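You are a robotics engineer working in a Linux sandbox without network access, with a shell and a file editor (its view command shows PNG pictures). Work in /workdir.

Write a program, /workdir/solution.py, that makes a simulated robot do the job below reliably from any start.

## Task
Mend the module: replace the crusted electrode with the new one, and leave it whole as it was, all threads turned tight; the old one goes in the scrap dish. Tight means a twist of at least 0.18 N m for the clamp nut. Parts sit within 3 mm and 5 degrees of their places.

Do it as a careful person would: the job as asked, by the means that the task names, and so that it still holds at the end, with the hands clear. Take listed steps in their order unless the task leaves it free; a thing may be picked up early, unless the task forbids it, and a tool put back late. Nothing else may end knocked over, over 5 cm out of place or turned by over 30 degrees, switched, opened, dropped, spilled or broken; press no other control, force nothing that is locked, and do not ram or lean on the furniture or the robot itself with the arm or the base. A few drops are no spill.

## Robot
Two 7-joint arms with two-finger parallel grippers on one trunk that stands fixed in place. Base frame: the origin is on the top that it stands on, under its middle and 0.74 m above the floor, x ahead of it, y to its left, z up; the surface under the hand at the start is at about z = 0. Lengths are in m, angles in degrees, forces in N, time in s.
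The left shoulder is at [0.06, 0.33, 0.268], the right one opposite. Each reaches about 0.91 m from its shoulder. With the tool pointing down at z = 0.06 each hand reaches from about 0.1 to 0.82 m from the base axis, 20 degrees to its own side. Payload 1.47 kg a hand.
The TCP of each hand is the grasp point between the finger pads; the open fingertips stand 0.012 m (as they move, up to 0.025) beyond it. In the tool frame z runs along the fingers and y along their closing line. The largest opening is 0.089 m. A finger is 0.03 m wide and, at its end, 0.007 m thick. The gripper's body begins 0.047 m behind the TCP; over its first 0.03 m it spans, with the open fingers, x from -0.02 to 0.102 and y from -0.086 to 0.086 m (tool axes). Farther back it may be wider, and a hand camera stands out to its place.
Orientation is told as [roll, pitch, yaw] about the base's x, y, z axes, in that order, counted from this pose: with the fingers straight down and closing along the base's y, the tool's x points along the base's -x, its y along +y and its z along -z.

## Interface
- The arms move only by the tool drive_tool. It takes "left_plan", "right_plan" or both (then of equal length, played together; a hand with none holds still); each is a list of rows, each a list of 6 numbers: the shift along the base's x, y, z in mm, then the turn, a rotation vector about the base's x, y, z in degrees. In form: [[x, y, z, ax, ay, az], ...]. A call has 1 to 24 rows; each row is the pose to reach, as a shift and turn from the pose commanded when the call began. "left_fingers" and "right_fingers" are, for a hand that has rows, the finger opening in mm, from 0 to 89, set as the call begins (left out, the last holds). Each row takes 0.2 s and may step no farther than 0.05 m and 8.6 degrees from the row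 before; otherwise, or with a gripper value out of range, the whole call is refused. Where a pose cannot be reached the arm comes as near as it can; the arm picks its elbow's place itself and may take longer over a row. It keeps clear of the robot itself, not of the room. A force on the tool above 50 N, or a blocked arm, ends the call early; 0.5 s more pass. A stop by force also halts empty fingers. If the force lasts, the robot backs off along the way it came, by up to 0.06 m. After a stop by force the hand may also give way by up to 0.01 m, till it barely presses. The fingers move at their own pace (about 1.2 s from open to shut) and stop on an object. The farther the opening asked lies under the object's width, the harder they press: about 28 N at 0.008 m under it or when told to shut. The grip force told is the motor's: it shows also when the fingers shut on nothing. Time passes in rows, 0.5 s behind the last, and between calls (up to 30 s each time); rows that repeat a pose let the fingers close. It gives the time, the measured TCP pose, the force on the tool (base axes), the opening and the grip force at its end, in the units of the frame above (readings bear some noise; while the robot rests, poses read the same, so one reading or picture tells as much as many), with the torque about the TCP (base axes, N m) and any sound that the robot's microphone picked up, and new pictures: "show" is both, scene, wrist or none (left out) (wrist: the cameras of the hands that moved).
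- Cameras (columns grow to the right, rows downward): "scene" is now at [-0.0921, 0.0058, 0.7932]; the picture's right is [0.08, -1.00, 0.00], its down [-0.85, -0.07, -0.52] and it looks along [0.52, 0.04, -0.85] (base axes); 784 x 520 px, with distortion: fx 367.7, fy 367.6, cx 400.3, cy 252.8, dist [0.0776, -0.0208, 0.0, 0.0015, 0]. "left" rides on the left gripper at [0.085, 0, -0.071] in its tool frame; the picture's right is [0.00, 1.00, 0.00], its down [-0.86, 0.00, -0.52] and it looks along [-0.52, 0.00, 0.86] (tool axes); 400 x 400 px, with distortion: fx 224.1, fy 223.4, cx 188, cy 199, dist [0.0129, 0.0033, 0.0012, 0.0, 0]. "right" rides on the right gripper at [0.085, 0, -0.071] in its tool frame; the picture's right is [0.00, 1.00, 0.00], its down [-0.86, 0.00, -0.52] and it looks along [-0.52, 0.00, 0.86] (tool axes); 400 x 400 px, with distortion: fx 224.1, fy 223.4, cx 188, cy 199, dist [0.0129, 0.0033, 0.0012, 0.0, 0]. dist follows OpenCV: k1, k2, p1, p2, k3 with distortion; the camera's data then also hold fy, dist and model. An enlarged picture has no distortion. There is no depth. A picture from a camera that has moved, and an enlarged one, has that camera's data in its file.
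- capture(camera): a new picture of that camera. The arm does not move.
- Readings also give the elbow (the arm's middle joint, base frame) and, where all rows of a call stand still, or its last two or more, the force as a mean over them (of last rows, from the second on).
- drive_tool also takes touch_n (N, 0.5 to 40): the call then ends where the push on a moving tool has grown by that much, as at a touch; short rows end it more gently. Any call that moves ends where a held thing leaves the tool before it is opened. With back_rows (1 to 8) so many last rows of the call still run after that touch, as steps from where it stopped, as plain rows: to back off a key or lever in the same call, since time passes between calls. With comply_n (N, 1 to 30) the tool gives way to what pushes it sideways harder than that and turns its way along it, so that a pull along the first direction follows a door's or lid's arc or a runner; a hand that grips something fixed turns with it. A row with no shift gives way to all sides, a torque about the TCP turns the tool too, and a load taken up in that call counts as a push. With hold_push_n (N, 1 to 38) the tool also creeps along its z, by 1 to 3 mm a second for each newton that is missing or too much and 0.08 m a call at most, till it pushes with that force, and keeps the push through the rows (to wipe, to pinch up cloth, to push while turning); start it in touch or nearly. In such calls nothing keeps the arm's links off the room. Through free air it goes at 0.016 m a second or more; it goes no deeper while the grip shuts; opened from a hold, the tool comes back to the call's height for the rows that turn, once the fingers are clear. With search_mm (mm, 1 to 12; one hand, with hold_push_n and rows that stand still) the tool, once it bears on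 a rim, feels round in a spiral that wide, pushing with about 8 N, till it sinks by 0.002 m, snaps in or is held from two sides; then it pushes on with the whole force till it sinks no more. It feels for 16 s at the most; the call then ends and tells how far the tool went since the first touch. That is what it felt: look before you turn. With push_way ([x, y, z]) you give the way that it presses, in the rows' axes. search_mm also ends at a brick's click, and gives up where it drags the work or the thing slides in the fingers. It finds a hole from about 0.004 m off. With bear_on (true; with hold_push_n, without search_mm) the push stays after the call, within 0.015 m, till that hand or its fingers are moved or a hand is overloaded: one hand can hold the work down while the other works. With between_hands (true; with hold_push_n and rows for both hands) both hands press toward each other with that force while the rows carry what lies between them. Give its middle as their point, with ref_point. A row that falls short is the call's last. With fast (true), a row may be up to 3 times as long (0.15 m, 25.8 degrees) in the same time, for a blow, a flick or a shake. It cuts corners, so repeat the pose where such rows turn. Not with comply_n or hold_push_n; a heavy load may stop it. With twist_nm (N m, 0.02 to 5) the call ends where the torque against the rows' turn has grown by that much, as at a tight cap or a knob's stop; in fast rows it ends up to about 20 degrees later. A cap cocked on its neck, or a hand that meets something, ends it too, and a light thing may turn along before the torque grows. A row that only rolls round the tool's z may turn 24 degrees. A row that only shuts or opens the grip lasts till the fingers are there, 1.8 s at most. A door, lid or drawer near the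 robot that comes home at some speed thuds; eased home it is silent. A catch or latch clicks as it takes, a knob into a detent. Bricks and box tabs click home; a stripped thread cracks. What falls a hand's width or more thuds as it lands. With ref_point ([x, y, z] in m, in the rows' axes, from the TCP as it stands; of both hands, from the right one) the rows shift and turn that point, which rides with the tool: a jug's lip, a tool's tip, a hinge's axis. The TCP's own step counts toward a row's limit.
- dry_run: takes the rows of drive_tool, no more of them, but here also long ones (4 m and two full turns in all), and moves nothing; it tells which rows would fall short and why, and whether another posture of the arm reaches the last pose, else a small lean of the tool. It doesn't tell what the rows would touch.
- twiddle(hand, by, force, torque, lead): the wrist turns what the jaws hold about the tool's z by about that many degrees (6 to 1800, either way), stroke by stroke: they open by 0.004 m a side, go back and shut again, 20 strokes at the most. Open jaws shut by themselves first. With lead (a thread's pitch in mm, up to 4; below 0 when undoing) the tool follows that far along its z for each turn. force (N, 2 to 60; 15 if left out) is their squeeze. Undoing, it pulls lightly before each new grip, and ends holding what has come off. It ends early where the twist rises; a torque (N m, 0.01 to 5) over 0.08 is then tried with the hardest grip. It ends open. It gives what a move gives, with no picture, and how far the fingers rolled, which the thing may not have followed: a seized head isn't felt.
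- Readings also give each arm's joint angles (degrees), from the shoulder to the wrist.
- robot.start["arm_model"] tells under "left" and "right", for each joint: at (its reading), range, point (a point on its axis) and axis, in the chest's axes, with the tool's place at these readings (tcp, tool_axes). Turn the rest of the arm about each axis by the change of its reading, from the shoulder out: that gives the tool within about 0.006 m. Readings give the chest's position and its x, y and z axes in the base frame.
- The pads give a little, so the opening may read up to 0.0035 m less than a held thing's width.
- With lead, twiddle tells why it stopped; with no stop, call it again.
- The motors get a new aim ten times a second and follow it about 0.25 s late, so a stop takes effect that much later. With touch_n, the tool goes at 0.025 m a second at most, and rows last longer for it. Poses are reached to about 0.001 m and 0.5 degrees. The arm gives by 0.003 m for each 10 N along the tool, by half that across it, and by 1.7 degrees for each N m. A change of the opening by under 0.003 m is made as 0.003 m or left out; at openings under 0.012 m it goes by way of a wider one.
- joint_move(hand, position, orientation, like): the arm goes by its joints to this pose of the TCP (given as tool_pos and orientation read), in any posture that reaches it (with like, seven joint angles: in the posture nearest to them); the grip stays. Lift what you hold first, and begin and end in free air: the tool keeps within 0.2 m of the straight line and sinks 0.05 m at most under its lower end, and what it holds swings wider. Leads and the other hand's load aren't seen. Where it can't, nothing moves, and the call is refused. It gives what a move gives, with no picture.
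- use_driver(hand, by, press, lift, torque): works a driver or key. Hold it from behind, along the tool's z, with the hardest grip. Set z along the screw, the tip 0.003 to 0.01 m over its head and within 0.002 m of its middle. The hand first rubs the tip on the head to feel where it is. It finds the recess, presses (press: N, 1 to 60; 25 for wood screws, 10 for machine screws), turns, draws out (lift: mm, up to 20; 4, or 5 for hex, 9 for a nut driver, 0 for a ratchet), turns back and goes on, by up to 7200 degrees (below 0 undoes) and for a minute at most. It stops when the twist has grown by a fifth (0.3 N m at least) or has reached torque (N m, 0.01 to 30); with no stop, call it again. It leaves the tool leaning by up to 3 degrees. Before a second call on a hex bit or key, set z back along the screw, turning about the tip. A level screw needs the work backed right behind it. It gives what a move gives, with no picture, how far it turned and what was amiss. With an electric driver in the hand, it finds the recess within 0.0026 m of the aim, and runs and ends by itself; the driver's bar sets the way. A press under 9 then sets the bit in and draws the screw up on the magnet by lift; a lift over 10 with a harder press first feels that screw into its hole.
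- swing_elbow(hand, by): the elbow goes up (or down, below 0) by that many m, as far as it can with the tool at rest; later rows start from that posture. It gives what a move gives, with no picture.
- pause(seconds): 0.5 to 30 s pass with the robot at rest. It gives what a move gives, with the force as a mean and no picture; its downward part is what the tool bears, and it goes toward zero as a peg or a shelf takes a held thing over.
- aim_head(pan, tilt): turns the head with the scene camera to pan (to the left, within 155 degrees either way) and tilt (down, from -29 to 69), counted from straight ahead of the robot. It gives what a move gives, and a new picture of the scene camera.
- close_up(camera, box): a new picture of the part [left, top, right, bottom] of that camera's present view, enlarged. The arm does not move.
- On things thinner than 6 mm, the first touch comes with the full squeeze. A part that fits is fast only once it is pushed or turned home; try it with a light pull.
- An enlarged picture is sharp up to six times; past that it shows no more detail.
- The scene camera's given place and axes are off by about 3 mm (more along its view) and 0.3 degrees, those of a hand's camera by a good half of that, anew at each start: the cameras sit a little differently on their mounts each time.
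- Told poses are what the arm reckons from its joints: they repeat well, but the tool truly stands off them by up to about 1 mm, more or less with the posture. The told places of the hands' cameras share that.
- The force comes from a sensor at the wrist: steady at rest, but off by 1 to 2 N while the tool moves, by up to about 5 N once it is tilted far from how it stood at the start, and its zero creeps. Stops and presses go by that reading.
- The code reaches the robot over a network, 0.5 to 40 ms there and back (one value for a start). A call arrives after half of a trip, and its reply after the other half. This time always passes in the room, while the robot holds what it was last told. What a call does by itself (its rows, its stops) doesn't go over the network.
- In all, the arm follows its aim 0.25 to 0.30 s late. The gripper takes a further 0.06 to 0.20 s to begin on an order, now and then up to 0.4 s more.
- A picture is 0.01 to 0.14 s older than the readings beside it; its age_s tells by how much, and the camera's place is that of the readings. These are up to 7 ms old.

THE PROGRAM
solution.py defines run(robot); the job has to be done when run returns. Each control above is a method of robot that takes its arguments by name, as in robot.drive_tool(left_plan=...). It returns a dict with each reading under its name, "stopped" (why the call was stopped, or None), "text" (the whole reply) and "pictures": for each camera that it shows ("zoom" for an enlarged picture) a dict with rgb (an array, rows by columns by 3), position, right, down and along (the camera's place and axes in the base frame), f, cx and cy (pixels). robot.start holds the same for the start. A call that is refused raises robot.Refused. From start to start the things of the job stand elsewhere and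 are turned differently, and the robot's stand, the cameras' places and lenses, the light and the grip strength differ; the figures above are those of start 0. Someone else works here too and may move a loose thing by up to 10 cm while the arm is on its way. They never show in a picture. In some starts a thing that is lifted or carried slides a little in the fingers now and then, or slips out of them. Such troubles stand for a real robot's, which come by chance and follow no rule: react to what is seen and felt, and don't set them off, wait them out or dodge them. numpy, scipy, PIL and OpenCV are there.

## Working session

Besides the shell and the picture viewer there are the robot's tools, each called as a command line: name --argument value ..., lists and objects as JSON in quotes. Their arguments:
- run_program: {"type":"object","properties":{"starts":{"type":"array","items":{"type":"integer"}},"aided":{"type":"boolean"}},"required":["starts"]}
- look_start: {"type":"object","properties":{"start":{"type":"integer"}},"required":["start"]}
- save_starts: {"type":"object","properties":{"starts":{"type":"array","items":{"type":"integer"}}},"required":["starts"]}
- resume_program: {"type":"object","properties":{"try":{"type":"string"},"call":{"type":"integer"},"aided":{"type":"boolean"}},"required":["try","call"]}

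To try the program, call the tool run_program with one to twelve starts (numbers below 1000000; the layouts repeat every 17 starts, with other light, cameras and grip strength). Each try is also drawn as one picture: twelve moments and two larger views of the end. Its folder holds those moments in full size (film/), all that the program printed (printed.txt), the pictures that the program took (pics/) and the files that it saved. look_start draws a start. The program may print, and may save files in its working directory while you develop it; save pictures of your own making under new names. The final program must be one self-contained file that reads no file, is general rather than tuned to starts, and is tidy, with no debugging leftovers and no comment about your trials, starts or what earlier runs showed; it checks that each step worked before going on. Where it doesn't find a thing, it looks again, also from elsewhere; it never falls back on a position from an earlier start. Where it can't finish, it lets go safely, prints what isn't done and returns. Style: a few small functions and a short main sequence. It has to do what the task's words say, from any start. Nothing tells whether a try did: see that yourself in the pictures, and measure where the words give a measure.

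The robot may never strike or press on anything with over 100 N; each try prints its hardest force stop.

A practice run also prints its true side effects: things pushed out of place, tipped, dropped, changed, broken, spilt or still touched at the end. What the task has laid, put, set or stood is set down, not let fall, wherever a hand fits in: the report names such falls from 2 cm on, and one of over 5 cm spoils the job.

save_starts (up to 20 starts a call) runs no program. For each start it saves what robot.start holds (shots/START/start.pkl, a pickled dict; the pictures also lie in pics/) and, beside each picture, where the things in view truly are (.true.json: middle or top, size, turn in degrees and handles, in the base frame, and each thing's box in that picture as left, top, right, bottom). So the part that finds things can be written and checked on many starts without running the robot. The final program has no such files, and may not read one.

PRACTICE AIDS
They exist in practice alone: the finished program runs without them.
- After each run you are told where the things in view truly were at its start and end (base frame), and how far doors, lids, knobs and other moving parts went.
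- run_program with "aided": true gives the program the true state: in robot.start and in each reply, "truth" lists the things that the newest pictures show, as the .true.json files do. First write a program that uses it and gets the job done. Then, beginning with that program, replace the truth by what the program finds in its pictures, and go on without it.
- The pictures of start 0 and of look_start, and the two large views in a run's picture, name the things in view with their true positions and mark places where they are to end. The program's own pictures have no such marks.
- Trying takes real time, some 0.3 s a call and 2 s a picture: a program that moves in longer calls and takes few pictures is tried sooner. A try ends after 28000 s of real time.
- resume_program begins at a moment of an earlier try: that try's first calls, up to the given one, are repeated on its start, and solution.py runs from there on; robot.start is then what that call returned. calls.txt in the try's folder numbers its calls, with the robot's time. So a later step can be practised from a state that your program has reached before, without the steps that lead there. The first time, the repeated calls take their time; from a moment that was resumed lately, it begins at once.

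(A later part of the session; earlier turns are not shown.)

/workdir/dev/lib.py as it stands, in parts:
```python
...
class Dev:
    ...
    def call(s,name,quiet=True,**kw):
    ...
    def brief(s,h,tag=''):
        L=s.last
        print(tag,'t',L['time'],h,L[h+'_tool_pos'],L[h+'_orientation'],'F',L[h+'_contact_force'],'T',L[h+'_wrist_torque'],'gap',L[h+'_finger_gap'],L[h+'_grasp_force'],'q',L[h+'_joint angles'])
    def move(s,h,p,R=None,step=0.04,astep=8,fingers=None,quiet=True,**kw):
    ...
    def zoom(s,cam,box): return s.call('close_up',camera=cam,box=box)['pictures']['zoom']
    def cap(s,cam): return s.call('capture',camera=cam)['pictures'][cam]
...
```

```bash
cd /workdir; cat > dev/kin.py <<'E'
import numpy as np, pickle
from scipy.spatial.transform import Rotation as Rot
R0=np.diag([-1.,1.,-1.])
def rot(yaw,pitch=0,roll=0): return Rot.from_euler('xyz',[roll,pitch,yaw],degrees=True).as_matrix()@R0
class Kin:
    def __init__(s,m,chest=(0,0,0.268)):
        s.at=np.array(m['at']); s.lim=np.array(m['range']); s.pt=np.array(m['point'])+chest; s.ax=np.array(m['axis']); s.ax/=np.linalg.norm(s.ax,axis=1)[:,None]
        s.tcp=np.array(m['tcp'])+chest; s.Rt=np.array(m['tool_axes']).T
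    def fk(s,q):
        R=np.eye(3); t=np.zeros(3); P=[];A=[]
        Rs=Rot.from_rotvec(s.ax*np.radians(np.array(q)-s.at)[:,None]).as_matrix()
        for p,a,r in zip(s.pt,s.ax,Rs):
            P.append(R@p+t); A.append(R@a)
            t=t+R@(p-r@p); R=R@r
        return np.array(P),np.array(A),R@s.tcp+t,R@s.Rt
    def step(s,q,p,R,W=np.ones(7)):
        P,A,tp,tR=s.fk(q)
        J=np.r_[np.cross(A,tp-P).T,A.T*0.3]*W
        e=np.r_[p-tp,0.3*Rot.from_matrix(R@tR.T).as_rotvec()]
        return np.clip(q+np.degrees(W*(J.T@np.linalg.solve(J@J.T+1e-4*np.eye(6),e))),*s.lim.T),np.linalg.norm(e)
    def line(s,q,p,R,spin=None,W=np.ones(7)):
        _,_,p0,Ra=s.fk(q); w=Rot.from_matrix(R@Ra.T).as_rotvec() if spin is None else np.array([0,0,np.radians(spin)])
        for k in np.linspace(0,1,41)[1:]:
            for _ in range(2): q,e=s.step(q,p0+(np.array(p)-p0)*k,Rot.from_rotvec(w*k).as_matrix()@Ra,W)
        return q
if __name__=='__main__':
    np.set_printoptions(precision=4,suppress=True,linewidth=150)
    d=pickle.load(open('shots/0/start.pkl','rb')); K=Kin(d['arm_model']['left'])
    print(K.fk([0]*7)); print(K.fk([0,-10,0,100,0,70,0])[2:])
    for q0,p,y,sp,q1 in [
     ([83.7,-18.8,-50.9,118.3,-15.0,74.4,-141.4],[0.4776,-0.038,0.2509],-12.8,None,[82.6,22.8,-50.3,92.3,18.4,73.4,-163.6]),
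     ([81.8,22.5,-50.1,88.5,17.4,77.4,-162.9],[0.4773,0.1613,0.275],-12.8,None,[84.2,-10.4,-58.1,114.8,-9.3,71.0,-163.2]),
     ([35.4,36.9,2.9,80.0,-1.7,62.8,-144.5],[0.5637,-0.0569,0.1403],-42.6,320,[72.4,50.1,-54.2,77.4,40.7,72.7,153.7]),
     ([90.0,6.1,-44.9,120.5,5.7,53.9,119.5],[0.329,0.0806,0.1799],-103.1,None,[86.0,-22.1,-41.0,141.8,-17.3,56.2,133.8]),
     ([86.0,-22.1,-41.0,141.8,-17.3,56.2,133.8],[0.3293,0.0801,0.0453],-103.1,None,[89.3,2.9,-45.8,150.2,4.3,27.6,116.6]),
     ([64.5,42.4,-41.5,74.0,27.8,73.9,100.1],[0.5638,-0.0577,0.18],-3.2,-260,[35.6,35.3,2.6,75.7,-1.2,69.0,-145.0]),
     ([69.1,21.3,-31.9,99.8,12.4,62.5,20.8],[0.3982,0.2582,0.0564],167.4,None,[65.5,-5.5,-55.0,153.5,-8.1,30.6,5.1]),
     ]:
        print(K.fk(q1)[2]-p, K.line(np.array(q0),p,rot(y),sp).round(1),q1)
E
python3 dev/kin.py
```

```text
(array([[ 0.06  ,  0.33  ,  0.268 ],
       [ 0.06  ,  0.33  ,  0.268 ],
       [ 0.06  ,  0.33  ,  0.561 ],
       [ 0.1125,  0.33  ,  0.5611],
       [ 0.035 ,  0.33  ,  0.9036],
       [ 0.035 ,  0.33  ,  0.9036],
       [-0.041 ,  0.3299,  1.0006]]), array([[ 0.    ,  0.    , -1.    ],
       [-0.    ,  1.    ,  0.    ],
       [ 0.    ,  0.0001, -1.    ],
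       [-0.0001,  1.    , -0.    ],
       [ 0.    , -0.    , -1.    ],
       [-0.0001,  1.    ,  0.    ],
       [ 0.    ,  0.    , -1.    ]]), array([-0.0409,  0.3299,  1.1504]), array([[-1.    , -0.0001, -0.    ],
       [ 0.0001, -1.    , -0.    ],
       [-0.    , -0.    ,  1.    ]]))
(array([0.5591, 0.3299, 0.4373]), array([[ 0.9397,  0.0002,  0.342 ],
       [ 0.0002, -1.    ,  0.    ],
       [ 0.342 ,  0.0001, -0.9397]]))
[ 0.0001 -0.0002  0.0008] [  82.4   22.8  -49.9   92.3   18.    73.4 -163.4] [82.6, 22.8, -50.3, 92.3, 18.4, 73.4, -163.6]
[-0.0001 -0.0001  0.0001] [  83.2  -10.1  -57.2  114.8   -9.    70.9 -163.5] [84.2, -10.4, -58.1, 114.8, -9.3, 71.0, -163.2]
[-0.0001 -0.0004 -0.0007] [ 71.6  49.1 -52.7  77.7  39.6  72.  153.7] [72.4, 50.1, -54.2, 77.4, 40.7, 72.7, 153.7]
[ 0.0002 -0.0002  0.0005] [ 85.3 -21.6 -40.3 141.7 -16.7  56.3 133.3] [86.0, -22.1, -41.0, 141.8, -17.3, 56.2, 133.8]
[ 0.0005 -0.0003  0.0003] [ 92.5   3.2 -49.  150.1   5.1  27.9 116. ] [89.3, 2.9, -45.8, 150.2, 4.3, 27.6, 116.6]
[ 0.0004  0.0003 -0.0001] [  35.4   35.2    3.1   76.    -1.6   68.8 -144.3] [35.6, 35.3, 2.6, 75.7, -1.2, 69.0, -145.0]
[-0.0002 -0.      0.0001] [ 58.5  -5.1 -47.7 154.1  -7.7  29.6   5. ] [65.5, -5.5, -55.0, 153.5, -8.1, 30.6, 5.1]
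```

```bash
cd /workdir; cat > dev/e5.py <<'E'
def run(robot):
    D=Dev(robot)
    for h in ('left','right'):
        p=D.cmd[h][0]; D.move(h,[p[0],p[1],0.43])
    out={}
    for h,s in (('left',1),('right',-1)) if D.cmd['left'][0][1]+D.cmd['right'][0][1]<0 else (('left',1),('right',-1)):
        try:
            r=D.call('joint_move',quiet=False,hand=h,position=[0.36,0.33*s,0.45],orientation=[0,0,-90*s],like=[0,-35,0,105,0,105,90*s])
        except robot.Refused as e: print('refused',e)
        D.brief(h)
    out['scene']=D.call('aim_head',pan=0,tilt=62)['pictures']['scene']; T=list(D.truth)
    for h in ('left','right'): out[h]=D.cap(h); T+=D.truth
    out['zoom']=D.zoom('scene',[196,60,588,320])
    out['truth']=T; out['last']={k:v for k,v in D.last.items() if k!='pictures'}
    pickle.dump(out,open('survey.pkl','wb'))
E
cat dev/lib.py dev/e5.py > solution.py
```

```text
(no output)
```

run_program --starts '[17,18,19,20,21,22,23,24,25,26,27,28]' --aided true

```text
start 17: the program ran to its end; ended at 13 s after 8 calls; force stops 0; side effects: none; picture: runs/008_start17/film.png
truly, at the start (base frame, m): electrode module middle [0.478, -0.039, 0.061], turned 167.0 degrees; sodium electrode middle [0.533, -0.051, 0.076], turned 167.0 degrees; new electrode middle [0.732, 0.094, 0.023], turned -27.0 degrees; chloride electrode middle [0.478, -0.039, 0.076], turned 167.0 degrees; calcium electrode middle [0.451, -0.033, 0.076], turned 167.0 degrees; reference electrode middle [0.424, -0.027, 0.076], turned 167.0 degrees; clamp bar middle [0.478, -0.039, 0.105], turned 167.0 degrees; clamp nut middle [0.564, -0.058, 0.119], turned 167.0 degrees; clamp nut middle [0.392, -0.02, 0.119], turned 167.0 degrees; electrode cover middle [0.478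, -0.039, 0.1], turned 167.0 degrees; crusted electrode middle [0.506, -0.045, 0.076], turned 167.0 degrees; dish top [0.226, -0.074, 0.004], turned 142.0 degrees; module leaflet middle [0.558, -0.283, 0.133], turned -166.0 degrees; scrap dish middle [0.226, -0.074, 0.013], turned 142.0 degrees
truly, at the end (base frame, m): electrode module middle [0.478, -0.039, 0.061], turned 167.0 degrees; sodium electrode middle [0.533, -0.051, 0.076], turned 167.0 degrees; new electrode middle [0.732, 0.094, 0.023], turned -27.0 degrees; chloride electrode middle [0.478, -0.039, 0.076], turned 167.0 degrees; calcium electrode middle [0.451, -0.033, 0.076], turned 167.0 degrees; reference electrode middle [0.424, -0.027, 0.076], turned 167.0 degrees; clamp bar middle [0.478, -0.039, 0.105], turned 167.0 degrees; clamp nut middle [0.564, -0.058, 0.119], turned 167.0 degrees; clamp nut middle [0.392, -0.02, 0.119], turned 167.0 degrees; electrode cover middle [0.478, -0.039, 0.1], turned 167.0 degrees; crusted electrode middle [0.506, -0.045, 0.076], turned 167.0 degrees; dish top [0.226, -0.074, 0.004], turned 142.0 degrees; module leaflet middle [0.558, -0.283, 0.133], turned -166.0 degrees
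>> joint_move {'hand': 'left', 'position': [0.36, 0.33, 0.45], 'orientation': [0, 0, -90], 'like': [0, -35, 0, 105, 0, 105, 90]}  | stopped: None
 t 7.4 left [0.3604, 0.3302, 0.4499] [0.2, -0.1, -90.0] F [0.1, 0.0, 0.1] T [-0.01, 0.01, 0.0] gap 0.0889 0.0 q [-6.9, -29.0, 4.2, 107.0, 2.2, 101.7, 87.3]
>> joint_move {'hand': 'right', 'position': [0.36, -0.33, 0.45], 'orientation': [0, 0, 90], 'like': [0, -35, 0, 105, 0, 105, -90]}  | stopped: None
 t 11.7 right [0.3606, -0.3298, 0.4496] [0.0, 0.0, 90.0] F [-0.1, 0.0, 0.0] T [0.01, -0.02, 0.01] gap 0.0889 0.1 q [-92.3, -56.3, 37.7, 102.7, 36.6, 121.3, 42.0]

start 18: the program ran to its end; ended at 14 s after 8 calls; force stops 0; side effects: none; picture: runs/008_start18/film.png
truly, at the start (base frame, m): electrode module middle [0.6, -0.156, 0.061], turned 110.0 degrees; sodium electrode middle [0.62, -0.208, 0.076], turned 110.0 degrees; new electrode middle [0.609, -0.346, 0.023], turned 44.0 degrees; chloride electrode middle [0.6, -0.156, 0.076], turned 110.0 degrees; calcium electrode middle [0.591, -0.129, 0.076], turned 110.0 degrees; reference electrode middle [0.581, -0.103, 0.076], turned 110.0 degrees; clamp bar middle [0.6, -0.155, 0.105], turned 110.0 degrees; clamp nut middle [0.631, -0.238, 0.119], turned 110.0 degrees; clamp nut middle [0.57, -0.073, 0.119], turned 110.0 degrees; electrode cover middle [0.6, -0.156, 0.1], turned 110.0 degrees; crusted electrode middle [0.61, -0.182, 0.076], turned 110.0 degrees; dish top [0.556, 0.083, 0.004], turned -12.0 degrees; module leaflet middle [0.416, -0.205, 0.133], turned 92.0 degrees; scrap dish middle [0.556, 0.083, 0.013], turned -12.0 degrees
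truly, at the end (base frame, m): electrode module middle [0.6, -0.156, 0.061], turned 110.0 degrees; sodium electrode middle [0.62, -0.208, 0.076], turned 110.0 degrees; new electrode middle [0.609, -0.346, 0.023], turned 44.0 degrees; chloride electrode middle [0.6, -0.156, 0.076], turned 110.0 degrees; calcium electrode middle [0.591, -0.129, 0.076], turned 110.0 degrees; reference electrode middle [0.581, -0.103, 0.076], turned 110.0 degrees; clamp bar middle [0.6, -0.155, 0.105], turned 110.0 degrees; clamp nut middle [0.631, -0.238, 0.119], turned 110.0 degrees; clamp nut middle [0.57, -0.073, 0.119], turned 110.0 degrees; electrode cover middle [0.6, -0.156, 0.1], turned 110.0 degrees; crusted electrode middle [0.61, -0.182, 0.076], turned 110.0 degrees; dish top [0.556, 0.083, 0.004], turned -12.0 degrees; module leaflet middle [0.416, -0.205, 0.133], turned 92.0 degrees
>> joint_move {'hand': 'left', 'position': [0.36, 0.33, 0.45], 'orientation': [0, 0, -90], 'like': [0, -35, 0, 105, 0, 105, 90]}  | stopped: None
 t 7.8 left [0.36, 0.3301, 0.4501] [-0.1, 0.0, -89.8] F [0.1, -0.1, -0.2] T [0.01, 0.01, 0.0] gap 0.0888 0.1 q [-7.4, -28.9, 4.6, 106.7, 2.3, 102.1, 87.3]
>> joint_move {'hand': 'right', 'position': [0.36, -0.33, 0.45], 'orientation': [0, 0, 90], 'like': [0, -35, 0, 105, 0, 105, -90]}  | stopped: None
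 t 12.3 right [0.3596, -0.3299, 0.4501] [0.0, 0.2, 90.0] F [-0.1, 0.2, 0.2] T [-0.04, 0.0, 0.0] gap 0.0888 0.1 q [-91.8, -56.2, 37.6, 102.8, 36.2, 121.0, 42.2]

start 19: the program ran to its end; ended at 10 s after 8 calls; force stops 0; side effects: none; picture: runs/008_start19/film.png
truly, at the start (base frame, m): electrode module middle [0.342, 0.414, 0.061], turned 166.0 degrees; sodium electrode middle [0.396, 0.4, 0.076], turned 166.0 degrees; new electrode middle [0.518, 0.438, 0.023], turned -36.0 degrees; chloride electrode middle [0.342, 0.414, 0.076], turned 166.0 degrees; calcium electrode middle [0.314, 0.421, 0.076], turned 166.0 degrees; reference electrode middle [0.287, 0.427, 0.076], turned 166.0 degrees; clamp bar middle [0.342, 0.414, 0.105], turned 166.0 degrees; clamp nut middle [0.427, 0.392, 0.119], turned 166.0 degrees; clamp nut middle [0.256, 0.435, 0.119], turned 166.0 degrees; electrode cover middle [0.342, 0.414, 0.1], turned 166.0 degrees; crusted electrode middle [0.369, 0.407, 0.076], turned 166.0 degrees; dish top [0.259, 0.161, 0.004], turned -178.0 degrees; module leaflet middle [0.521, 0.004, 0.133], turned -138.0 degrees; scrap dish middle [0.259, 0.161, 0.013], turned -178.0 degrees
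truly, at the end (base frame, m): electrode module middle [0.342, 0.414, 0.061], turned 166.0 degrees; sodium electrode middle [0.396, 0.4, 0.076], turned 166.0 degrees; new electrode middle [0.518, 0.438, 0.023], turned -36.0 degrees; chloride electrode middle [0.342, 0.414, 0.076], turned 166.0 degrees; calcium electrode middle [0.314, 0.421, 0.076], turned 166.0 degrees; reference electrode middle [0.287, 0.427, 0.076], turned 166.0 degrees; clamp bar middle [0.342, 0.414, 0.105], turned 166.0 degrees; clamp nut middle [0.427, 0.392, 0.119], turned 166.0 degrees; clamp nut middle [0.256, 0.435, 0.119], turned 166.0 degrees; electrode cover middle [0.342, 0.414, 0.1], turned 166.0 degrees; crusted electrode middle [0.369, 0.407, 0.076], turned 166.0 degrees; dish top [0.259, 0.161, 0.004], turned -178.0 degrees
>> joint_move {'hand': 'left', 'position': [0.36, 0.33, 0.45], 'orientation': [0, 0, -90], 'like': [0, -35, 0, 105, 0, 105, 90]}  | stopped: None
 t 4.4 left [0.3596, 0.3301, 0.4498] [-0.2, 0.2, -90.2] F [0.1, 0.0, 0.0] T [0.0, 0.03, 0.0] gap 0.0887 0.1 q [-5.9, -28.8, 3.8, 106.7, 1.7, 102.1, 87.6]
>> joint_move {'hand': 'right', 'position': [0.36, -0.33, 0.45], 'orientation': [0, 0, 90], 'like': [0, -35, 0, 105, 0, 105, -90]}  | stopped: None
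 t 8.7 right [0.3599, -0.3299, 0.4497] [0.1, -0.1, 90.1] F [-0.1, 0.3, 0.0] T [-0.04, 0.0, 0.0] gap 0.0887 0.0 q [-91.6, -55.8, 37.8, 102.7, 36.2, 121.0, 42.4]

start 20: the program ran to its end; ended at 12 s after 8 calls; force stops 0; side effects: none; picture: runs/008_start20/film.png
truly, at the start (base frame, m): electrode module middle [0.585, -0.004, 0.061], turned 148.0 degrees; sodium electrode middle [0.632, -0.034, 0.076], turned 148.0 degrees; new electrode middle [0.745, 0.125, 0.023], turned -98.0 degrees; chloride electrode middle [0.585, -0.004, 0.076], turned 148.0 degrees; calcium electrode middle [0.561, 0.011, 0.076], turned 148.0 degrees; reference electrode middle [0.538, 0.026, 0.076], turned 148.0 degrees; clamp bar middle [0.585, -0.004, 0.105], turned 148.0 degrees; clamp nut middle [0.659, -0.051, 0.119], turned 148.0 degrees; clamp nut middle [0.51, 0.043, 0.119], turned 148.0 degrees; electrode cover middle [0.585, -0.004, 0.1], turned 148.0 degrees; crusted electrode middle [0.608, -0.019, 0.076], turned 148.0 degrees; dish top [0.295, 0.094, 0.004], turned -69.0 degrees; module leaflet middle [0.546, -0.279, 0.133], turned -169.0 degrees; scrap dish middle [0.295, 0.094, 0.013], turned -69.0 degrees
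truly, at the end (base frame, m): electrode module middle [0.585, -0.004, 0.061], turned 148.0 degrees; sodium electrode middle [0.632, -0.034, 0.076], turned 148.0 degrees; new electrode middle [0.745, 0.125, 0.023], turned -98.0 degrees; chloride electrode middle [0.585, -0.004, 0.076], turned 148.0 degrees; calcium electrode middle [0.561, 0.011, 0.076], turned 148.0 degrees; reference electrode middle [0.538, 0.026, 0.076], turned 148.0 degrees; clamp bar middle [0.585, -0.004, 0.105], turned 148.0 degrees; clamp nut middle [0.659, -0.051, 0.119], turned 148.0 degrees; clamp nut middle [0.51, 0.043, 0.119], turned 148.0 degrees; electrode cover middle [0.585, -0.004, 0.1], turned 148.0 degrees; crusted electrode middle [0.608, -0.019, 0.076], turned 148.0 degrees; dish top [0.295, 0.094, 0.004], turned -69.0 degrees; module leaflet middle [0.546, -0.279, 0.133], turned -169.0 degrees
>> joint_move {'hand': 'left', 'position': [0.36, 0.33, 0.45], 'orientation': [0, 0, -90], 'like': [0, -35, 0, 105, 0, 105, 90]}  | stopped: None
 t 7.0 left [0.3598, 0.33, 0.4496] [0.2, -0.1, -90.0] F [0.0, 0.0, -0.1] T [0.01, 0.0, -0.01] gap 0.0888 0.0 q [-6.0, -29.1, 3.7, 107.1, 1.9, 101.7, 87.6]
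>> joint_move {'hand': 'right', 'position': [0.36, -0.33, 0.45], 'orientation': [0, 0, 90], 'like': [0, -35, 0, 105, 0, 105, -90]}  | stopped: None
 t 11.3 right [0.3602, -0.3299, 0.45] [0.2, 0.0, 90.1] F [0.0, -0.1, 0.0] T [0.0, 0.0, 0.0] gap 0.0888 0.1 q [-91.7, -55.7, 37.9, 102.5, 36.0, 121.0, 42.5]

start 21: the program ran to its end; ended at 13 s after 8 calls; force stops 0; side effects: none; picture: runs/008_start21/film.png
truly, at the start (base frame, m): electrode module middle [0.209, 0.074, 0.061], turned -142.0 degrees; sodium electrode middle [0.253, 0.108, 0.076], turned -142.0 degrees; new electrode middle [0.189, 0.37, 0.023], turned -36.0 degrees; chloride electrode middle [0.209, 0.074, 0.076], turned -142.0 degrees; calcium electrode middle [0.187, 0.057, 0.076], turned -142.0 degrees; reference electrode middle [0.164, 0.04, 0.076], turned -142.0 degrees; clamp bar middle [0.209, 0.074, 0.105], turned -142.0 degrees; clamp nut middle [0.279, 0.128, 0.119], turned -142.0 degrees; clamp nut middle [0.139, 0.02, 0.119], turned -142.0 degrees; electrode cover middle [0.209, 0.074, 0.1], turned -142.0 degrees; crusted electrode middle [0.231, 0.091, 0.076], turned -142.0 degrees; dish top [0.202, -0.192, 0.004], turned -83.0 degrees; module leaflet middle [0.497, 0.09, 0.133], turned -82.0 degrees; scrap dish middle [0.202, -0.192, 0.013], turned -83.0 degrees
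truly, at the end (base frame, m): electrode module middle [0.209, 0.074, 0.061], turned -142.0 degrees; sodium electrode middle [0.253, 0.108, 0.076], turned -142.0 degrees; new electrode middle [0.189, 0.37, 0.023], turned -36.0 degrees; chloride electrode middle [0.209, 0.074, 0.076], turned -142.0 degrees; calcium electrode middle [0.187, 0.057, 0.076], turned -142.0 degrees; reference electrode middle [0.164, 0.04, 0.076], turned -142.0 degrees; clamp bar middle [0.209, 0.074, 0.105], turned -142.0 degrees; clamp nut middle [0.279, 0.128, 0.119], turned -142.0 degrees; clamp nut middle [0.139, 0.02, 0.119], turned -142.0 degrees; electrode cover middle [0.209, 0.074, 0.1], turned -142.0 degrees; crusted electrode middle [0.231, 0.091, 0.076], turned -142.0 degrees; dish top [0.202, -0.192, 0.004], turned -83.0 degrees; black electrode plate middle [0.29, -0.427, 0.038], turned -90.0 degrees; red electrode plate middle [0.29, -0.469, 0.038], turned -90.0 degrees
>> joint_move {'hand': 'left', 'position': [0.36, 0.33, 0.45], 'orientation': [0, 0, -90], 'like': [0, -35, 0, 105, 0, 105, 90]}  | stopped: None
 t 7.8 left [0.3596, 0.3296, 0.4499] [0.1, -0.1, -90.1] F [-0.1, -0.2, 0.0] T [0.03, -0.01, 0.0] gap 0.0888 0.2 q [-6.0, -29.0, 3.8, 106.9, 2.0, 101.9, 87.5]
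>> joint_move {'hand': 'right', 'position': [0.36, -0.33, 0.45], 'orientation': [0, 0, 90], 'like': [0, -35, 0, 105, 0, 105, -90]}  | stopped: None
 t 12.1 right [0.3598, -0.3298, 0.45] [-0.2, -0.1, 90.1] F [-0.2, 0.0, 0.0] T [0.01, -0.02, 0.0] gap 0.0888 0.1 q [-92.0, -56.2, 37.5, 102.9, 36.5, 121.1, 42.1]

start 22: the program ran to its end; ended at 10 s after 8 calls; force stops 0; side effects: none; picture: runs/008_start22/film.png
truly, at the start (base frame, m): electrode module middle [0.387, 0.332, 0.061], turned -152.0 degrees; sodium electrode middle [0.436, 0.358, 0.076], turned -152.0 degrees; new electrode middle [0.221, 0.503, 0.023], turned -107.0 degrees; chloride electrode middle [0.387, 0.332, 0.076], turned -152.0 degrees; calcium electrode middle [0.362, 0.319, 0.076], turned -152.0 degrees; reference electrode middle [0.337, 0.306, 0.076], turned -152.0 degrees; clamp bar middle [0.387, 0.332, 0.105], turned -152.0 degrees; clamp nut middle [0.465, 0.373, 0.119], turned -152.0 degrees; clamp nut middle [0.309, 0.291, 0.119], turned -152.0 degrees; electrode cover middle [0.387, 0.332, 0.1], turned -152.0 degrees; crusted electrode middle [0.412, 0.345, 0.076], turned -152.0 degrees; dish top [0.168, 0.116, 0.004], turned 168.0 degrees; module leaflet middle [0.413, -0.001, 0.133], turned -129.0 degrees; scrap dish middle [0.168, 0.116, 0.013], turned 168.0 degrees
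truly, at the end (base frame, m): electrode module middle [0.387, 0.332, 0.061], turned -152.0 degrees; sodium electrode middle [0.436, 0.358, 0.076], turned -152.0 degrees; new electrode middle [0.221, 0.503, 0.023], turned -107.0 degrees; chloride electrode middle [0.387, 0.332, 0.076], turned -152.0 degrees; calcium electrode middle [0.362, 0.319, 0.076], turned -152.0 degrees; reference electrode middle [0.337, 0.306, 0.076], turned -152.0 degrees; clamp bar middle [0.387, 0.332, 0.105], turned -152.0 degrees; clamp nut middle [0.465, 0.373, 0.119], turned -152.0 degrees; clamp nut middle [0.309, 0.291, 0.119], turned -152.0 degrees; electrode cover middle [0.387, 0.332, 0.1], turned -152.0 degrees; crusted electrode middle [0.412, 0.345, 0.076], turned -152.0 degrees; dish top [0.168, 0.116, 0.004], turned 168.0 degrees
>> joint_move {'hand': 'left', 'position': [0.36, 0.33, 0.45], 'orientation': [0, 0, -90], 'like': [0, -35, 0, 105, 0, 105, 90]}  | stopped: None
 t 4.1 left [0.3598, 0.33, 0.4495] [0.1, -0.2, -90.2] F [0.0, 0.0, 0.2] T [0.0, 0.01, 0.0] gap 0.0887 0.0 q [-6.2, -29.0, 3.8, 107.0, 2.0, 101.8, 87.4]
>> joint_move {'hand': 'right', 'position': [0.36, -0.33, 0.45], 'orientation': [0, 0, 90], 'like': [0, -35, 0, 105, 0, 105, -90]}  | stopped: None
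 t 8.2 right [0.3599, -0.3297, 0.4498] [0.1, 0.1, 89.9] F [-0.3, -0.2, 0.4] T [0.03, -0.03, 0.01] gap 0.0887 0.1 q [-92.4, -56.4, 37.7, 102.6, 36.5, 121.4, 42.0]

start 23: the simulator could not run this start; take another

start 24: the program ran to its end; ended at 14 s after 8 calls; force stops 0; side effects: none; picture: runs/008_start24/film.png
truly, at the start (base frame, m): electrode module middle [0.457, 0.087, 0.061], turned 171.0 degrees; sodium electrode middle [0.512, 0.078, 0.076], turned 171.0 degrees; new electrode middle [0.741, 0.162, 0.023], turned -174.0 degrees; chloride electrode middle [0.457, 0.087, 0.076], turned 171.0 degrees; calcium electrode middle [0.429, 0.091, 0.076], turned 171.0 degrees; reference electrode middle [0.401, 0.096, 0.076], turned 171.0 degrees; clamp bar middle [0.457, 0.087, 0.105], turned 171.0 degrees; clamp nut middle [0.544, 0.073, 0.119], turned 171.0 degrees; clamp nut middle [0.37, 0.101, 0.119], turned 171.0 degrees; electrode cover middle [0.457, 0.087, 0.1], turned 171.0 degrees; crusted electrode middle [0.484, 0.083, 0.076], turned 171.0 degrees; dish top [0.161, 0.083, 0.004], turned 163.0 degrees; module leaflet middle [0.418, -0.18, 0.133], turned 161.0 degrees; scrap dish middle [0.161, 0.083, 0.013], turned 163.0 degrees
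truly, at the end (base frame, m): electrode module middle [0.457, 0.087, 0.061], turned 171.0 degrees; sodium electrode middle [0.512, 0.078, 0.076], turned 171.0 degrees; new electrode middle [0.741, 0.162, 0.023], turned -174.0 degrees; chloride electrode middle [0.457, 0.087, 0.076], turned 171.0 degrees; calcium electrode middle [0.429, 0.091, 0.076], turned 171.0 degrees; reference electrode middle [0.401, 0.096, 0.076], turned 171.0 degrees; clamp bar middle [0.457, 0.087, 0.105], turned 171.0 degrees; clamp nut middle [0.544, 0.073, 0.119], turned 171.0 degrees; clamp nut middle [0.37, 0.101, 0.119], turned 171.0 degrees; electrode cover middle [0.457, 0.087, 0.1], turned 171.0 degrees; crusted electrode middle [0.484, 0.083, 0.076], turned 171.0 degrees; dish top [0.161, 0.083, 0.004], turned 163.0 degrees; module leaflet middle [0.418, -0.18, 0.133], turned 161.0 degrees
>> joint_move {'hand': 'left', 'position': [0.36, 0.33, 0.45], 'orientation': [0, 0, -90], 'like': [0, -35, 0, 105, 0, 105, 90]}  | stopped: None
 t 8.4 left [0.3601, 0.3298, 0.4503] [0.1, 0.1, -90.0] F [0.2, 0.2, 0.5] T [-0.03, 0.03, 0.0] gap 0.0889 0.0 q [-6.7, -29.0, 4.3, 106.9, 2.0, 101.9, 87.5]
>> joint_move {'hand': 'right', 'position': [0.36, -0.33, 0.45], 'orientation': [0, 0, 90], 'like': [0, -35, 0, 105, 0, 105, -90]}  | stopped: None
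 t 12.7 right [0.3604, -0.33, 0.4493] [-0.1, 0.1, 89.8] F [0.3, -0.3, -0.1] T [0.03, 0.05, 0.01] gap 0.0889 0.1 q [-92.5, -56.5, 37.6, 102.8, 36.7, 121.3, 42.0]

start 25: the program ran to its end; ended at 10 s after 8 calls; force stops 0; side effects: none; picture: runs/008_start25/film.png
truly, at the start (base frame, m): electrode module middle [0.276, 0.19, 0.061], turned -157.0 degrees; sodium electrode middle [0.328, 0.212, 0.076], turned -157.0 degrees; new electrode middle [0.336, 0.394, 0.023], turned -100.0 degrees; chloride electrode middle [0.276, 0.19, 0.076], turned -157.0 degrees; calcium electrode middle [0.251, 0.179, 0.076], turned -157.0 degrees; reference electrode middle [0.225, 0.168, 0.076], turned -157.0 degrees; clamp bar middle [0.276, 0.19, 0.105], turned -157.0 degrees; clamp nut middle [0.357, 0.224, 0.119], turned -157.0 degrees; clamp nut middle [0.196, 0.155, 0.119], turned -157.0 degrees; electrode cover middle [0.276, 0.19, 0.1], turned -157.0 degrees; crusted electrode middle [0.302, 0.201, 0.076], turned -157.0 degrees; dish top [0.144, -0.028, 0.004], turned -158.0 degrees; module leaflet middle [0.466, -0.047, 0.133], turned -146.0 degrees; scrap dish middle [0.144, -0.028, 0.013], turned -158.0 degrees
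truly, at the end (base frame, m): electrode module middle [0.276, 0.19, 0.061], turned -157.0 degrees; sodium electrode middle [0.328, 0.212, 0.076], turned -157.0 degrees; new electrode middle [0.336, 0.394, 0.023], turned -100.0 degrees; chloride electrode middle [0.276, 0.19, 0.076], turned -157.0 degrees; calcium electrode middle [0.251, 0.179, 0.076], turned -157.0 degrees; reference electrode middle [0.225, 0.168, 0.076], turned -157.0 degrees; clamp bar middle [0.276, 0.19, 0.105], turned -157.0 degrees; clamp nut middle [0.357, 0.224, 0.119], turned -157.0 degrees; clamp nut middle [0.196, 0.155, 0.119], turned -157.0 degrees; electrode cover middle [0.276, 0.19, 0.1], turned -157.0 degrees; crusted electrode middle [0.302, 0.201, 0.076], turned -157.0 degrees; dish top [0.144, -0.028, 0.004], turned -158.0 degrees
>> joint_move {'hand': 'left', 'position': [0.36, 0.33, 0.45], 'orientation': [0, 0, -90], 'like': [0, -35, 0, 105, 0, 105, 90]}  | stopped: None
 t 4.3 left [0.3599, 0.3299, 0.4494] [0.0, 0.0, -90.1] F [0.0, 0.2, -0.1] T [-0.03, -0.01, 0.0] gap 0.0888 0.1 q [-6.0, -28.9, 3.8, 106.9, 1.8, 101.9, 87.5]
>> joint_move {'hand': 'right', 'position': [0.36, -0.33, 0.45], 'orientation': [0, 0, 90], 'like': [0, -35, 0, 105, 0, 105, -90]}  | stopped: None
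 t 8.4 right [0.36, -0.33, 0.4502] [-0.1, -0.1, 90.1] F [0.1, 0.0, 0.1] T [-0.01, 0.02, 0.01] gap 0.0888 0.0 q [-91.4, -55.7, 37.6, 102.8, 36.2, 120.8, 42.5]

start 26: the program ran to its end; ended at 10 s after 8 calls; force stops 0; side effects: none; picture: runs/008_start26/film.png
truly, at the start (base frame, m): electrode module middle [0.279, 0.176, 0.061], turned -102.0 degrees; sodium electrode middle [0.291, 0.23, 0.076], turned -102.0 degrees; new electrode middle [0.18, 0.341, 0.023], turned -168.0 degrees; chloride electrode middle [0.279, 0.176, 0.076], turned -102.0 degrees; calcium electrode middle [0.274, 0.148, 0.076], turned -102.0 degrees; reference electrode middle [0.268, 0.121, 0.076], turned -102.0 degrees; clamp bar middle [0.279, 0.176, 0.105], turned -102.0 degrees; clamp nut middle [0.298, 0.262, 0.119], turned -102.0 degrees; clamp nut middle [0.261, 0.09, 0.119], turned -102.0 degrees; electrode cover middle [0.279, 0.176, 0.1], turned -102.0 degrees; crusted electrode middle [0.285, 0.203, 0.076], turned -102.0 degrees; dish top [0.226, -0.174, 0.004], turned -119.0 degrees; module leaflet middle [0.515, 0.025, 0.133], turned -97.0 degrees
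truly, at the end (base frame, m): electrode module middle [0.279, 0.176, 0.061], turned -102.0 degrees; sodium electrode middle [0.291, 0.23, 0.076], turned -102.0 degrees; new electrode middle [0.18, 0.341, 0.023], turned -168.0 degrees; chloride electrode middle [0.279, 0.176, 0.076], turned -102.0 degrees; calcium electrode middle [0.274, 0.148, 0.076], turned -102.0 degrees; reference electrode middle [0.268, 0.121, 0.076], turned -102.0 degrees; clamp bar middle [0.279, 0.176, 0.105], turned -102.0 degrees; clamp nut middle [0.298, 0.262, 0.119], turned -102.0 degrees; clamp nut middle [0.261, 0.09, 0.119], turned -102.0 degrees; electrode cover middle [0.279, 0.176, 0.1], turned -102.0 degrees; crusted electrode middle [0.285, 0.203, 0.076], turned -102.0 degrees; dish top [0.226, -0.174, 0.004], turned -119.0 degrees
>> joint_move {'hand': 'left', 'position': [0.36, 0.33, 0.45], 'orientation': [0, 0, -90], 'like': [0, -35, 0, 105, 0, 105, 90]}  | stopped: None
 t 4.1 left [0.3604, 0.3294, 0.4501] [-0.2, 0.0, -90.1] F [0.3, 0.1, 0.2] T [-0.02, 0.04, -0.02] gap 0.0888 0.1 q [-5.6, -28.7, 3.6, 106.7, 1.7, 102.2, 87.9]
>> joint_move {'hand': 'right', 'position': [0.36, -0.33, 0.45], 'orientation': [0, 0, 90], 'like': [0, -35, 0, 105, 0, 105, -90]}  | stopped: None
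 t 8.3 right [0.3602, -0.3303, 0.4494] [0.1, -0.1, 90.0] F [-0.1, -0.1, -0.2] T [0.01, 0.0, -0.01] gap 0.0888 0.0 q [-91.8, -55.8, 37.8, 102.7, 36.2, 121.1, 42.4]

start 27: the program ran to its end; ended at 12 s after 8 calls; force stops 0; side effects: none; picture: runs/008_start27/film.png
truly, at the start (base frame, m): electrode module middle [0.237, 0.072, 0.061], turned -127.0 degrees; sodium electrode middle [0.27, 0.117, 0.076], turned -127.0 degrees; new electrode middle [0.01, -0.149, 0.023], turned 4.0 degrees; chloride electrode middle [0.237, 0.072, 0.076], turned -127.0 degrees; calcium electrode middle [0.22, 0.049, 0.076], turned -127.0 degrees; reference electrode middle [0.204, 0.027, 0.076], turned -127.0 degrees; clamp bar middle [0.237, 0.072, 0.105], turned -127.0 degrees; clamp nut middle [0.289, 0.143, 0.119], turned -127.0 degrees; clamp nut middle [0.185, 0.001, 0.119], turned -127.0 degrees; electrode cover middle [0.237, 0.072, 0.1], turned -127.0 degrees; crusted electrode middle [0.254, 0.094, 0.076], turned -127.0 degrees; dish top [0.221, -0.215, 0.004], turned -85.0 degrees; module leaflet middle [0.512, -0.109, 0.133], turned -93.0 degrees; scrap dish middle [0.221, -0.215, 0.013], turned -85.0 degrees
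truly, at the end (base frame, m): electrode module middle [0.237, 0.072, 0.061], turned -127.0 degrees; sodium electrode middle [0.27, 0.117, 0.076], turned -127.0 degrees; new electrode middle [0.01, -0.149, 0.023], turned 4.0 degrees; chloride electrode middle [0.237, 0.072, 0.076], turned -127.0 degrees; calcium electrode middle [0.22, 0.049, 0.076], turned -127.0 degrees; reference electrode middle [0.204, 0.027, 0.076], turned -127.0 degrees; clamp bar middle [0.237, 0.072, 0.105], turned -127.0 degrees; clamp nut middle [0.289, 0.143, 0.119], turned -127.0 degrees; clamp nut middle [0.185, 0.001, 0.119], turned -127.0 degrees; electrode cover middle [0.237, 0.072, 0.1], turned -127.0 degrees; crusted electrode middle [0.254, 0.094, 0.076], turned -127.0 degrees; dish top [0.221, -0.215, 0.004], turned -85.0 degrees
>> joint_move {'hand': 'left', 'position': [0.36, 0.33, 0.45], 'orientation': [0, 0, -90], 'like': [0, -35, 0, 105, 0, 105, 90]}  | stopped: None
 t 7.0 left [0.3596, 0.3297, 0.4499] [0.1, -0.2, -89.9] F [-0.2, -0.2, -0.1] T [0.03, -0.03, 0.0] gap 0.0887 0.1 q [-5.9, -29.0, 3.6, 106.9, 2.0, 101.9, 87.8]
>> joint_move {'hand': 'right', 'position': [0.36, -0.33, 0.45], 'orientation': [0, 0, 90], 'like': [0, -35, 0, 105, 0, 105, -90]}  | stopped: None
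 t 11.3 right [0.3601, -0.3302, 0.4497] [0.1, 0.1, 89.8] F [-0.1, 0.1, 0.2] T [-0.01, -0.01, -0.01] gap 0.0887 0.0 q [-92.7, -56.4, 37.8, 102.5, 36.5, 121.5, 42.0]

start 28: the program ran to its end; ended at 10 s after 8 calls; force stops 0; side effects: none; picture: runs/008_start28/film.png
truly, at the start (base frame, m): electrode module middle [0.235, 0.104, 0.061], turned -125.0 degrees; sodium electrode middle [0.267, 0.149, 0.076], turned -125.0 degrees; new electrode middle [0.25, 0.305, 0.023], turned 123.0 degrees; chloride electrode middle [0.235, 0.104, 0.076], turned -125.0 degrees; calcium electrode middle [0.218, 0.081, 0.076], turned -125.0 degrees; reference electrode middle [0.202, 0.058, 0.076], turned -125.0 degrees; clamp bar middle [0.235, 0.104, 0.105], turned -125.0 degrees; clamp nut middle [0.286, 0.175, 0.119], turned -125.0 degrees; clamp nut middle [0.184, 0.032, 0.119], turned -125.0 degrees; electrode cover middle [0.235, 0.104, 0.1], turned -125.0 degrees; crusted electrode middle [0.251, 0.127, 0.076], turned -125.0 degrees; dish top [0.203, -0.178, 0.004], turned -71.0 degrees; module leaflet middle [0.515, 0.218, 0.133], turned -88.0 degrees
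truly, at the end (base frame, m): electrode module middle [0.235, 0.104, 0.061], turned -125.0 degrees; sodium electrode middle [0.267, 0.149, 0.076], turned -125.0 degrees; new electrode middle [0.25, 0.305, 0.023], turned 123.0 degrees; chloride electrode middle [0.235, 0.104, 0.076], turned -125.0 degrees; calcium electrode middle [0.218, 0.081, 0.076], turned -125.0 degrees; reference electrode middle [0.202, 0.058, 0.076], turned -125.0 degrees; clamp bar middle [0.235, 0.104, 0.105], turned -125.0 degrees; clamp nut middle [0.286, 0.175, 0.119], turned -125.0 degrees; clamp nut middle [0.184, 0.032, 0.119], turned -125.0 degrees; electrode cover middle [0.235, 0.104, 0.1], turned -125.0 degrees; crusted electrode middle [0.251, 0.127, 0.076], turned -125.0 degrees; dish top [0.203, -0.178, 0.004], turned -71.0 degrees; module leaflet middle [0.515, 0.218, 0.133], turned -88.0 degrees; black electrode plate middle [0.29, -0.427, 0.038], turned -90.0 degrees; red electrode plate middle [0.29, -0.469, 0.038], turned -90.0 degrees
>> joint_move {'hand': 'left', 'position': [0.36, 0.33, 0.45], 'orientation': [0, 0, -90], 'like': [0, -35, 0, 105, 0, 105, 90]}  | stopped: None
 t 4.2 left [0.3598, 0.3295, 0.4498] [0.1, 0.0, -90.0] F [-0.2, 0.0, 0.1] T [0.01, -0.03, 0.0] gap 0.0888 0.1 q [-6.0, -29.0, 3.8, 107.0, 1.8, 101.9, 87.8]
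>> joint_move {'hand': 'right', 'position': [0.36, -0.33, 0.45], 'orientation': [0, 0, 90], 'like': [0, -35, 0, 105, 0, 105, -90]}  | stopped: None
 t 8.6 right [0.3602, -0.3299, 0.4499] [0.0, 0.2, 90.0] F [0.1, 0.1, 0.1] T [-0.03, 0.02, 0.0] gap 0.0888 0.0 q [-91.7, -56.0, 37.8, 102.7, 36.2, 120.9, 42.4]
```

```bash
cd /workdir; ls runs runs/*start17; cat runs/*start1[78]/printed.txt | cut -c1-250
```

```text
runs:
002_start9
003_start0
004_start0
005_start0
006_start0
008_start17
008_start18
008_start19
008_start20
008_start21
008_start22
008_start24
008_start25
008_start26
008_start27
008_start28

runs/008_start17:
calls.txt
film
film.png
pics
printed.txt
solution.py
survey.pkl
>> joint_move {'hand': 'left', 'position': [0.36, 0.33, 0.45], 'orientation': [0, 0, -90], 'like': [0, -35, 0, 105, 0, 105, 90]}  | stopped: None
 t 7.4 left [0.3604, 0.3302, 0.4499] [0.2, -0.1, -90.0] F [0.1, 0.0, 0.1] T [-0.01, 0.01, 0.0] gap 0.0889 0.0 q [-6.9, -29.0, 4.2, 107.0, 2.2, 101.7, 87.3]
>> joint_move {'hand': 'right', 'position': [0.36, -0.33, 0.45], 'orientation': [0, 0, 90], 'like': [0, -35, 0, 105, 0, 105, -90]}  | stopped: None
 t 11.7 right [0.3606, -0.3298, 0.4496] [0.0, 0.0, 90.0] F [-0.1, 0.0, 0.0] T [0.01, -0.02, 0.01] gap 0.0889 0.1 q [-92.3, -56.3, 37.7, 102.7, 36.6, 121.3, 42.0]
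>> joint_move {'hand': 'left', 'position': [0.36, 0.33, 0.45], 'orientation': [0, 0, -90], 'like': [0, -35, 0, 105, 0, 105, 90]}  | stopped: None
 t 7.8 left [0.36, 0.3301, 0.4501] [-0.1, 0.0, -89.8] F [0.1, -0.1, -0.2] T [0.01, 0.01, 0.0] gap 0.0888 0.1 q [-7.4, -28.9, 4.6, 106.7, 2.3, 102.1, 87.3]
>> joint_move {'hand': 'right', 'position': [0.36, -0.33, 0.45], 'orientation': [0, 0, 90], 'like': [0, -35, 0, 105, 0, 105, -90]}  | stopped: None
 t 12.3 right [0.3596, -0.3299, 0.4501] [0.0, 0.2, 90.0] F [-0.1, 0.2, 0.2] T [-0.04, 0.0, 0.0] gap 0.0888 0.1 q [-91.8, -56.2, 37.6, 102.8, 36.2, 121.0, 42.2]
```

```bash
cd /workdir; sed -i 's/0,105,90\*s\]/0,105,90]/; s/quiet=False,hand/hand/; s/^        D.brief(h)$//' dev/e5.py; cat dev/lib.py dev/e5.py > solution.py
```

```text
(no output)
```

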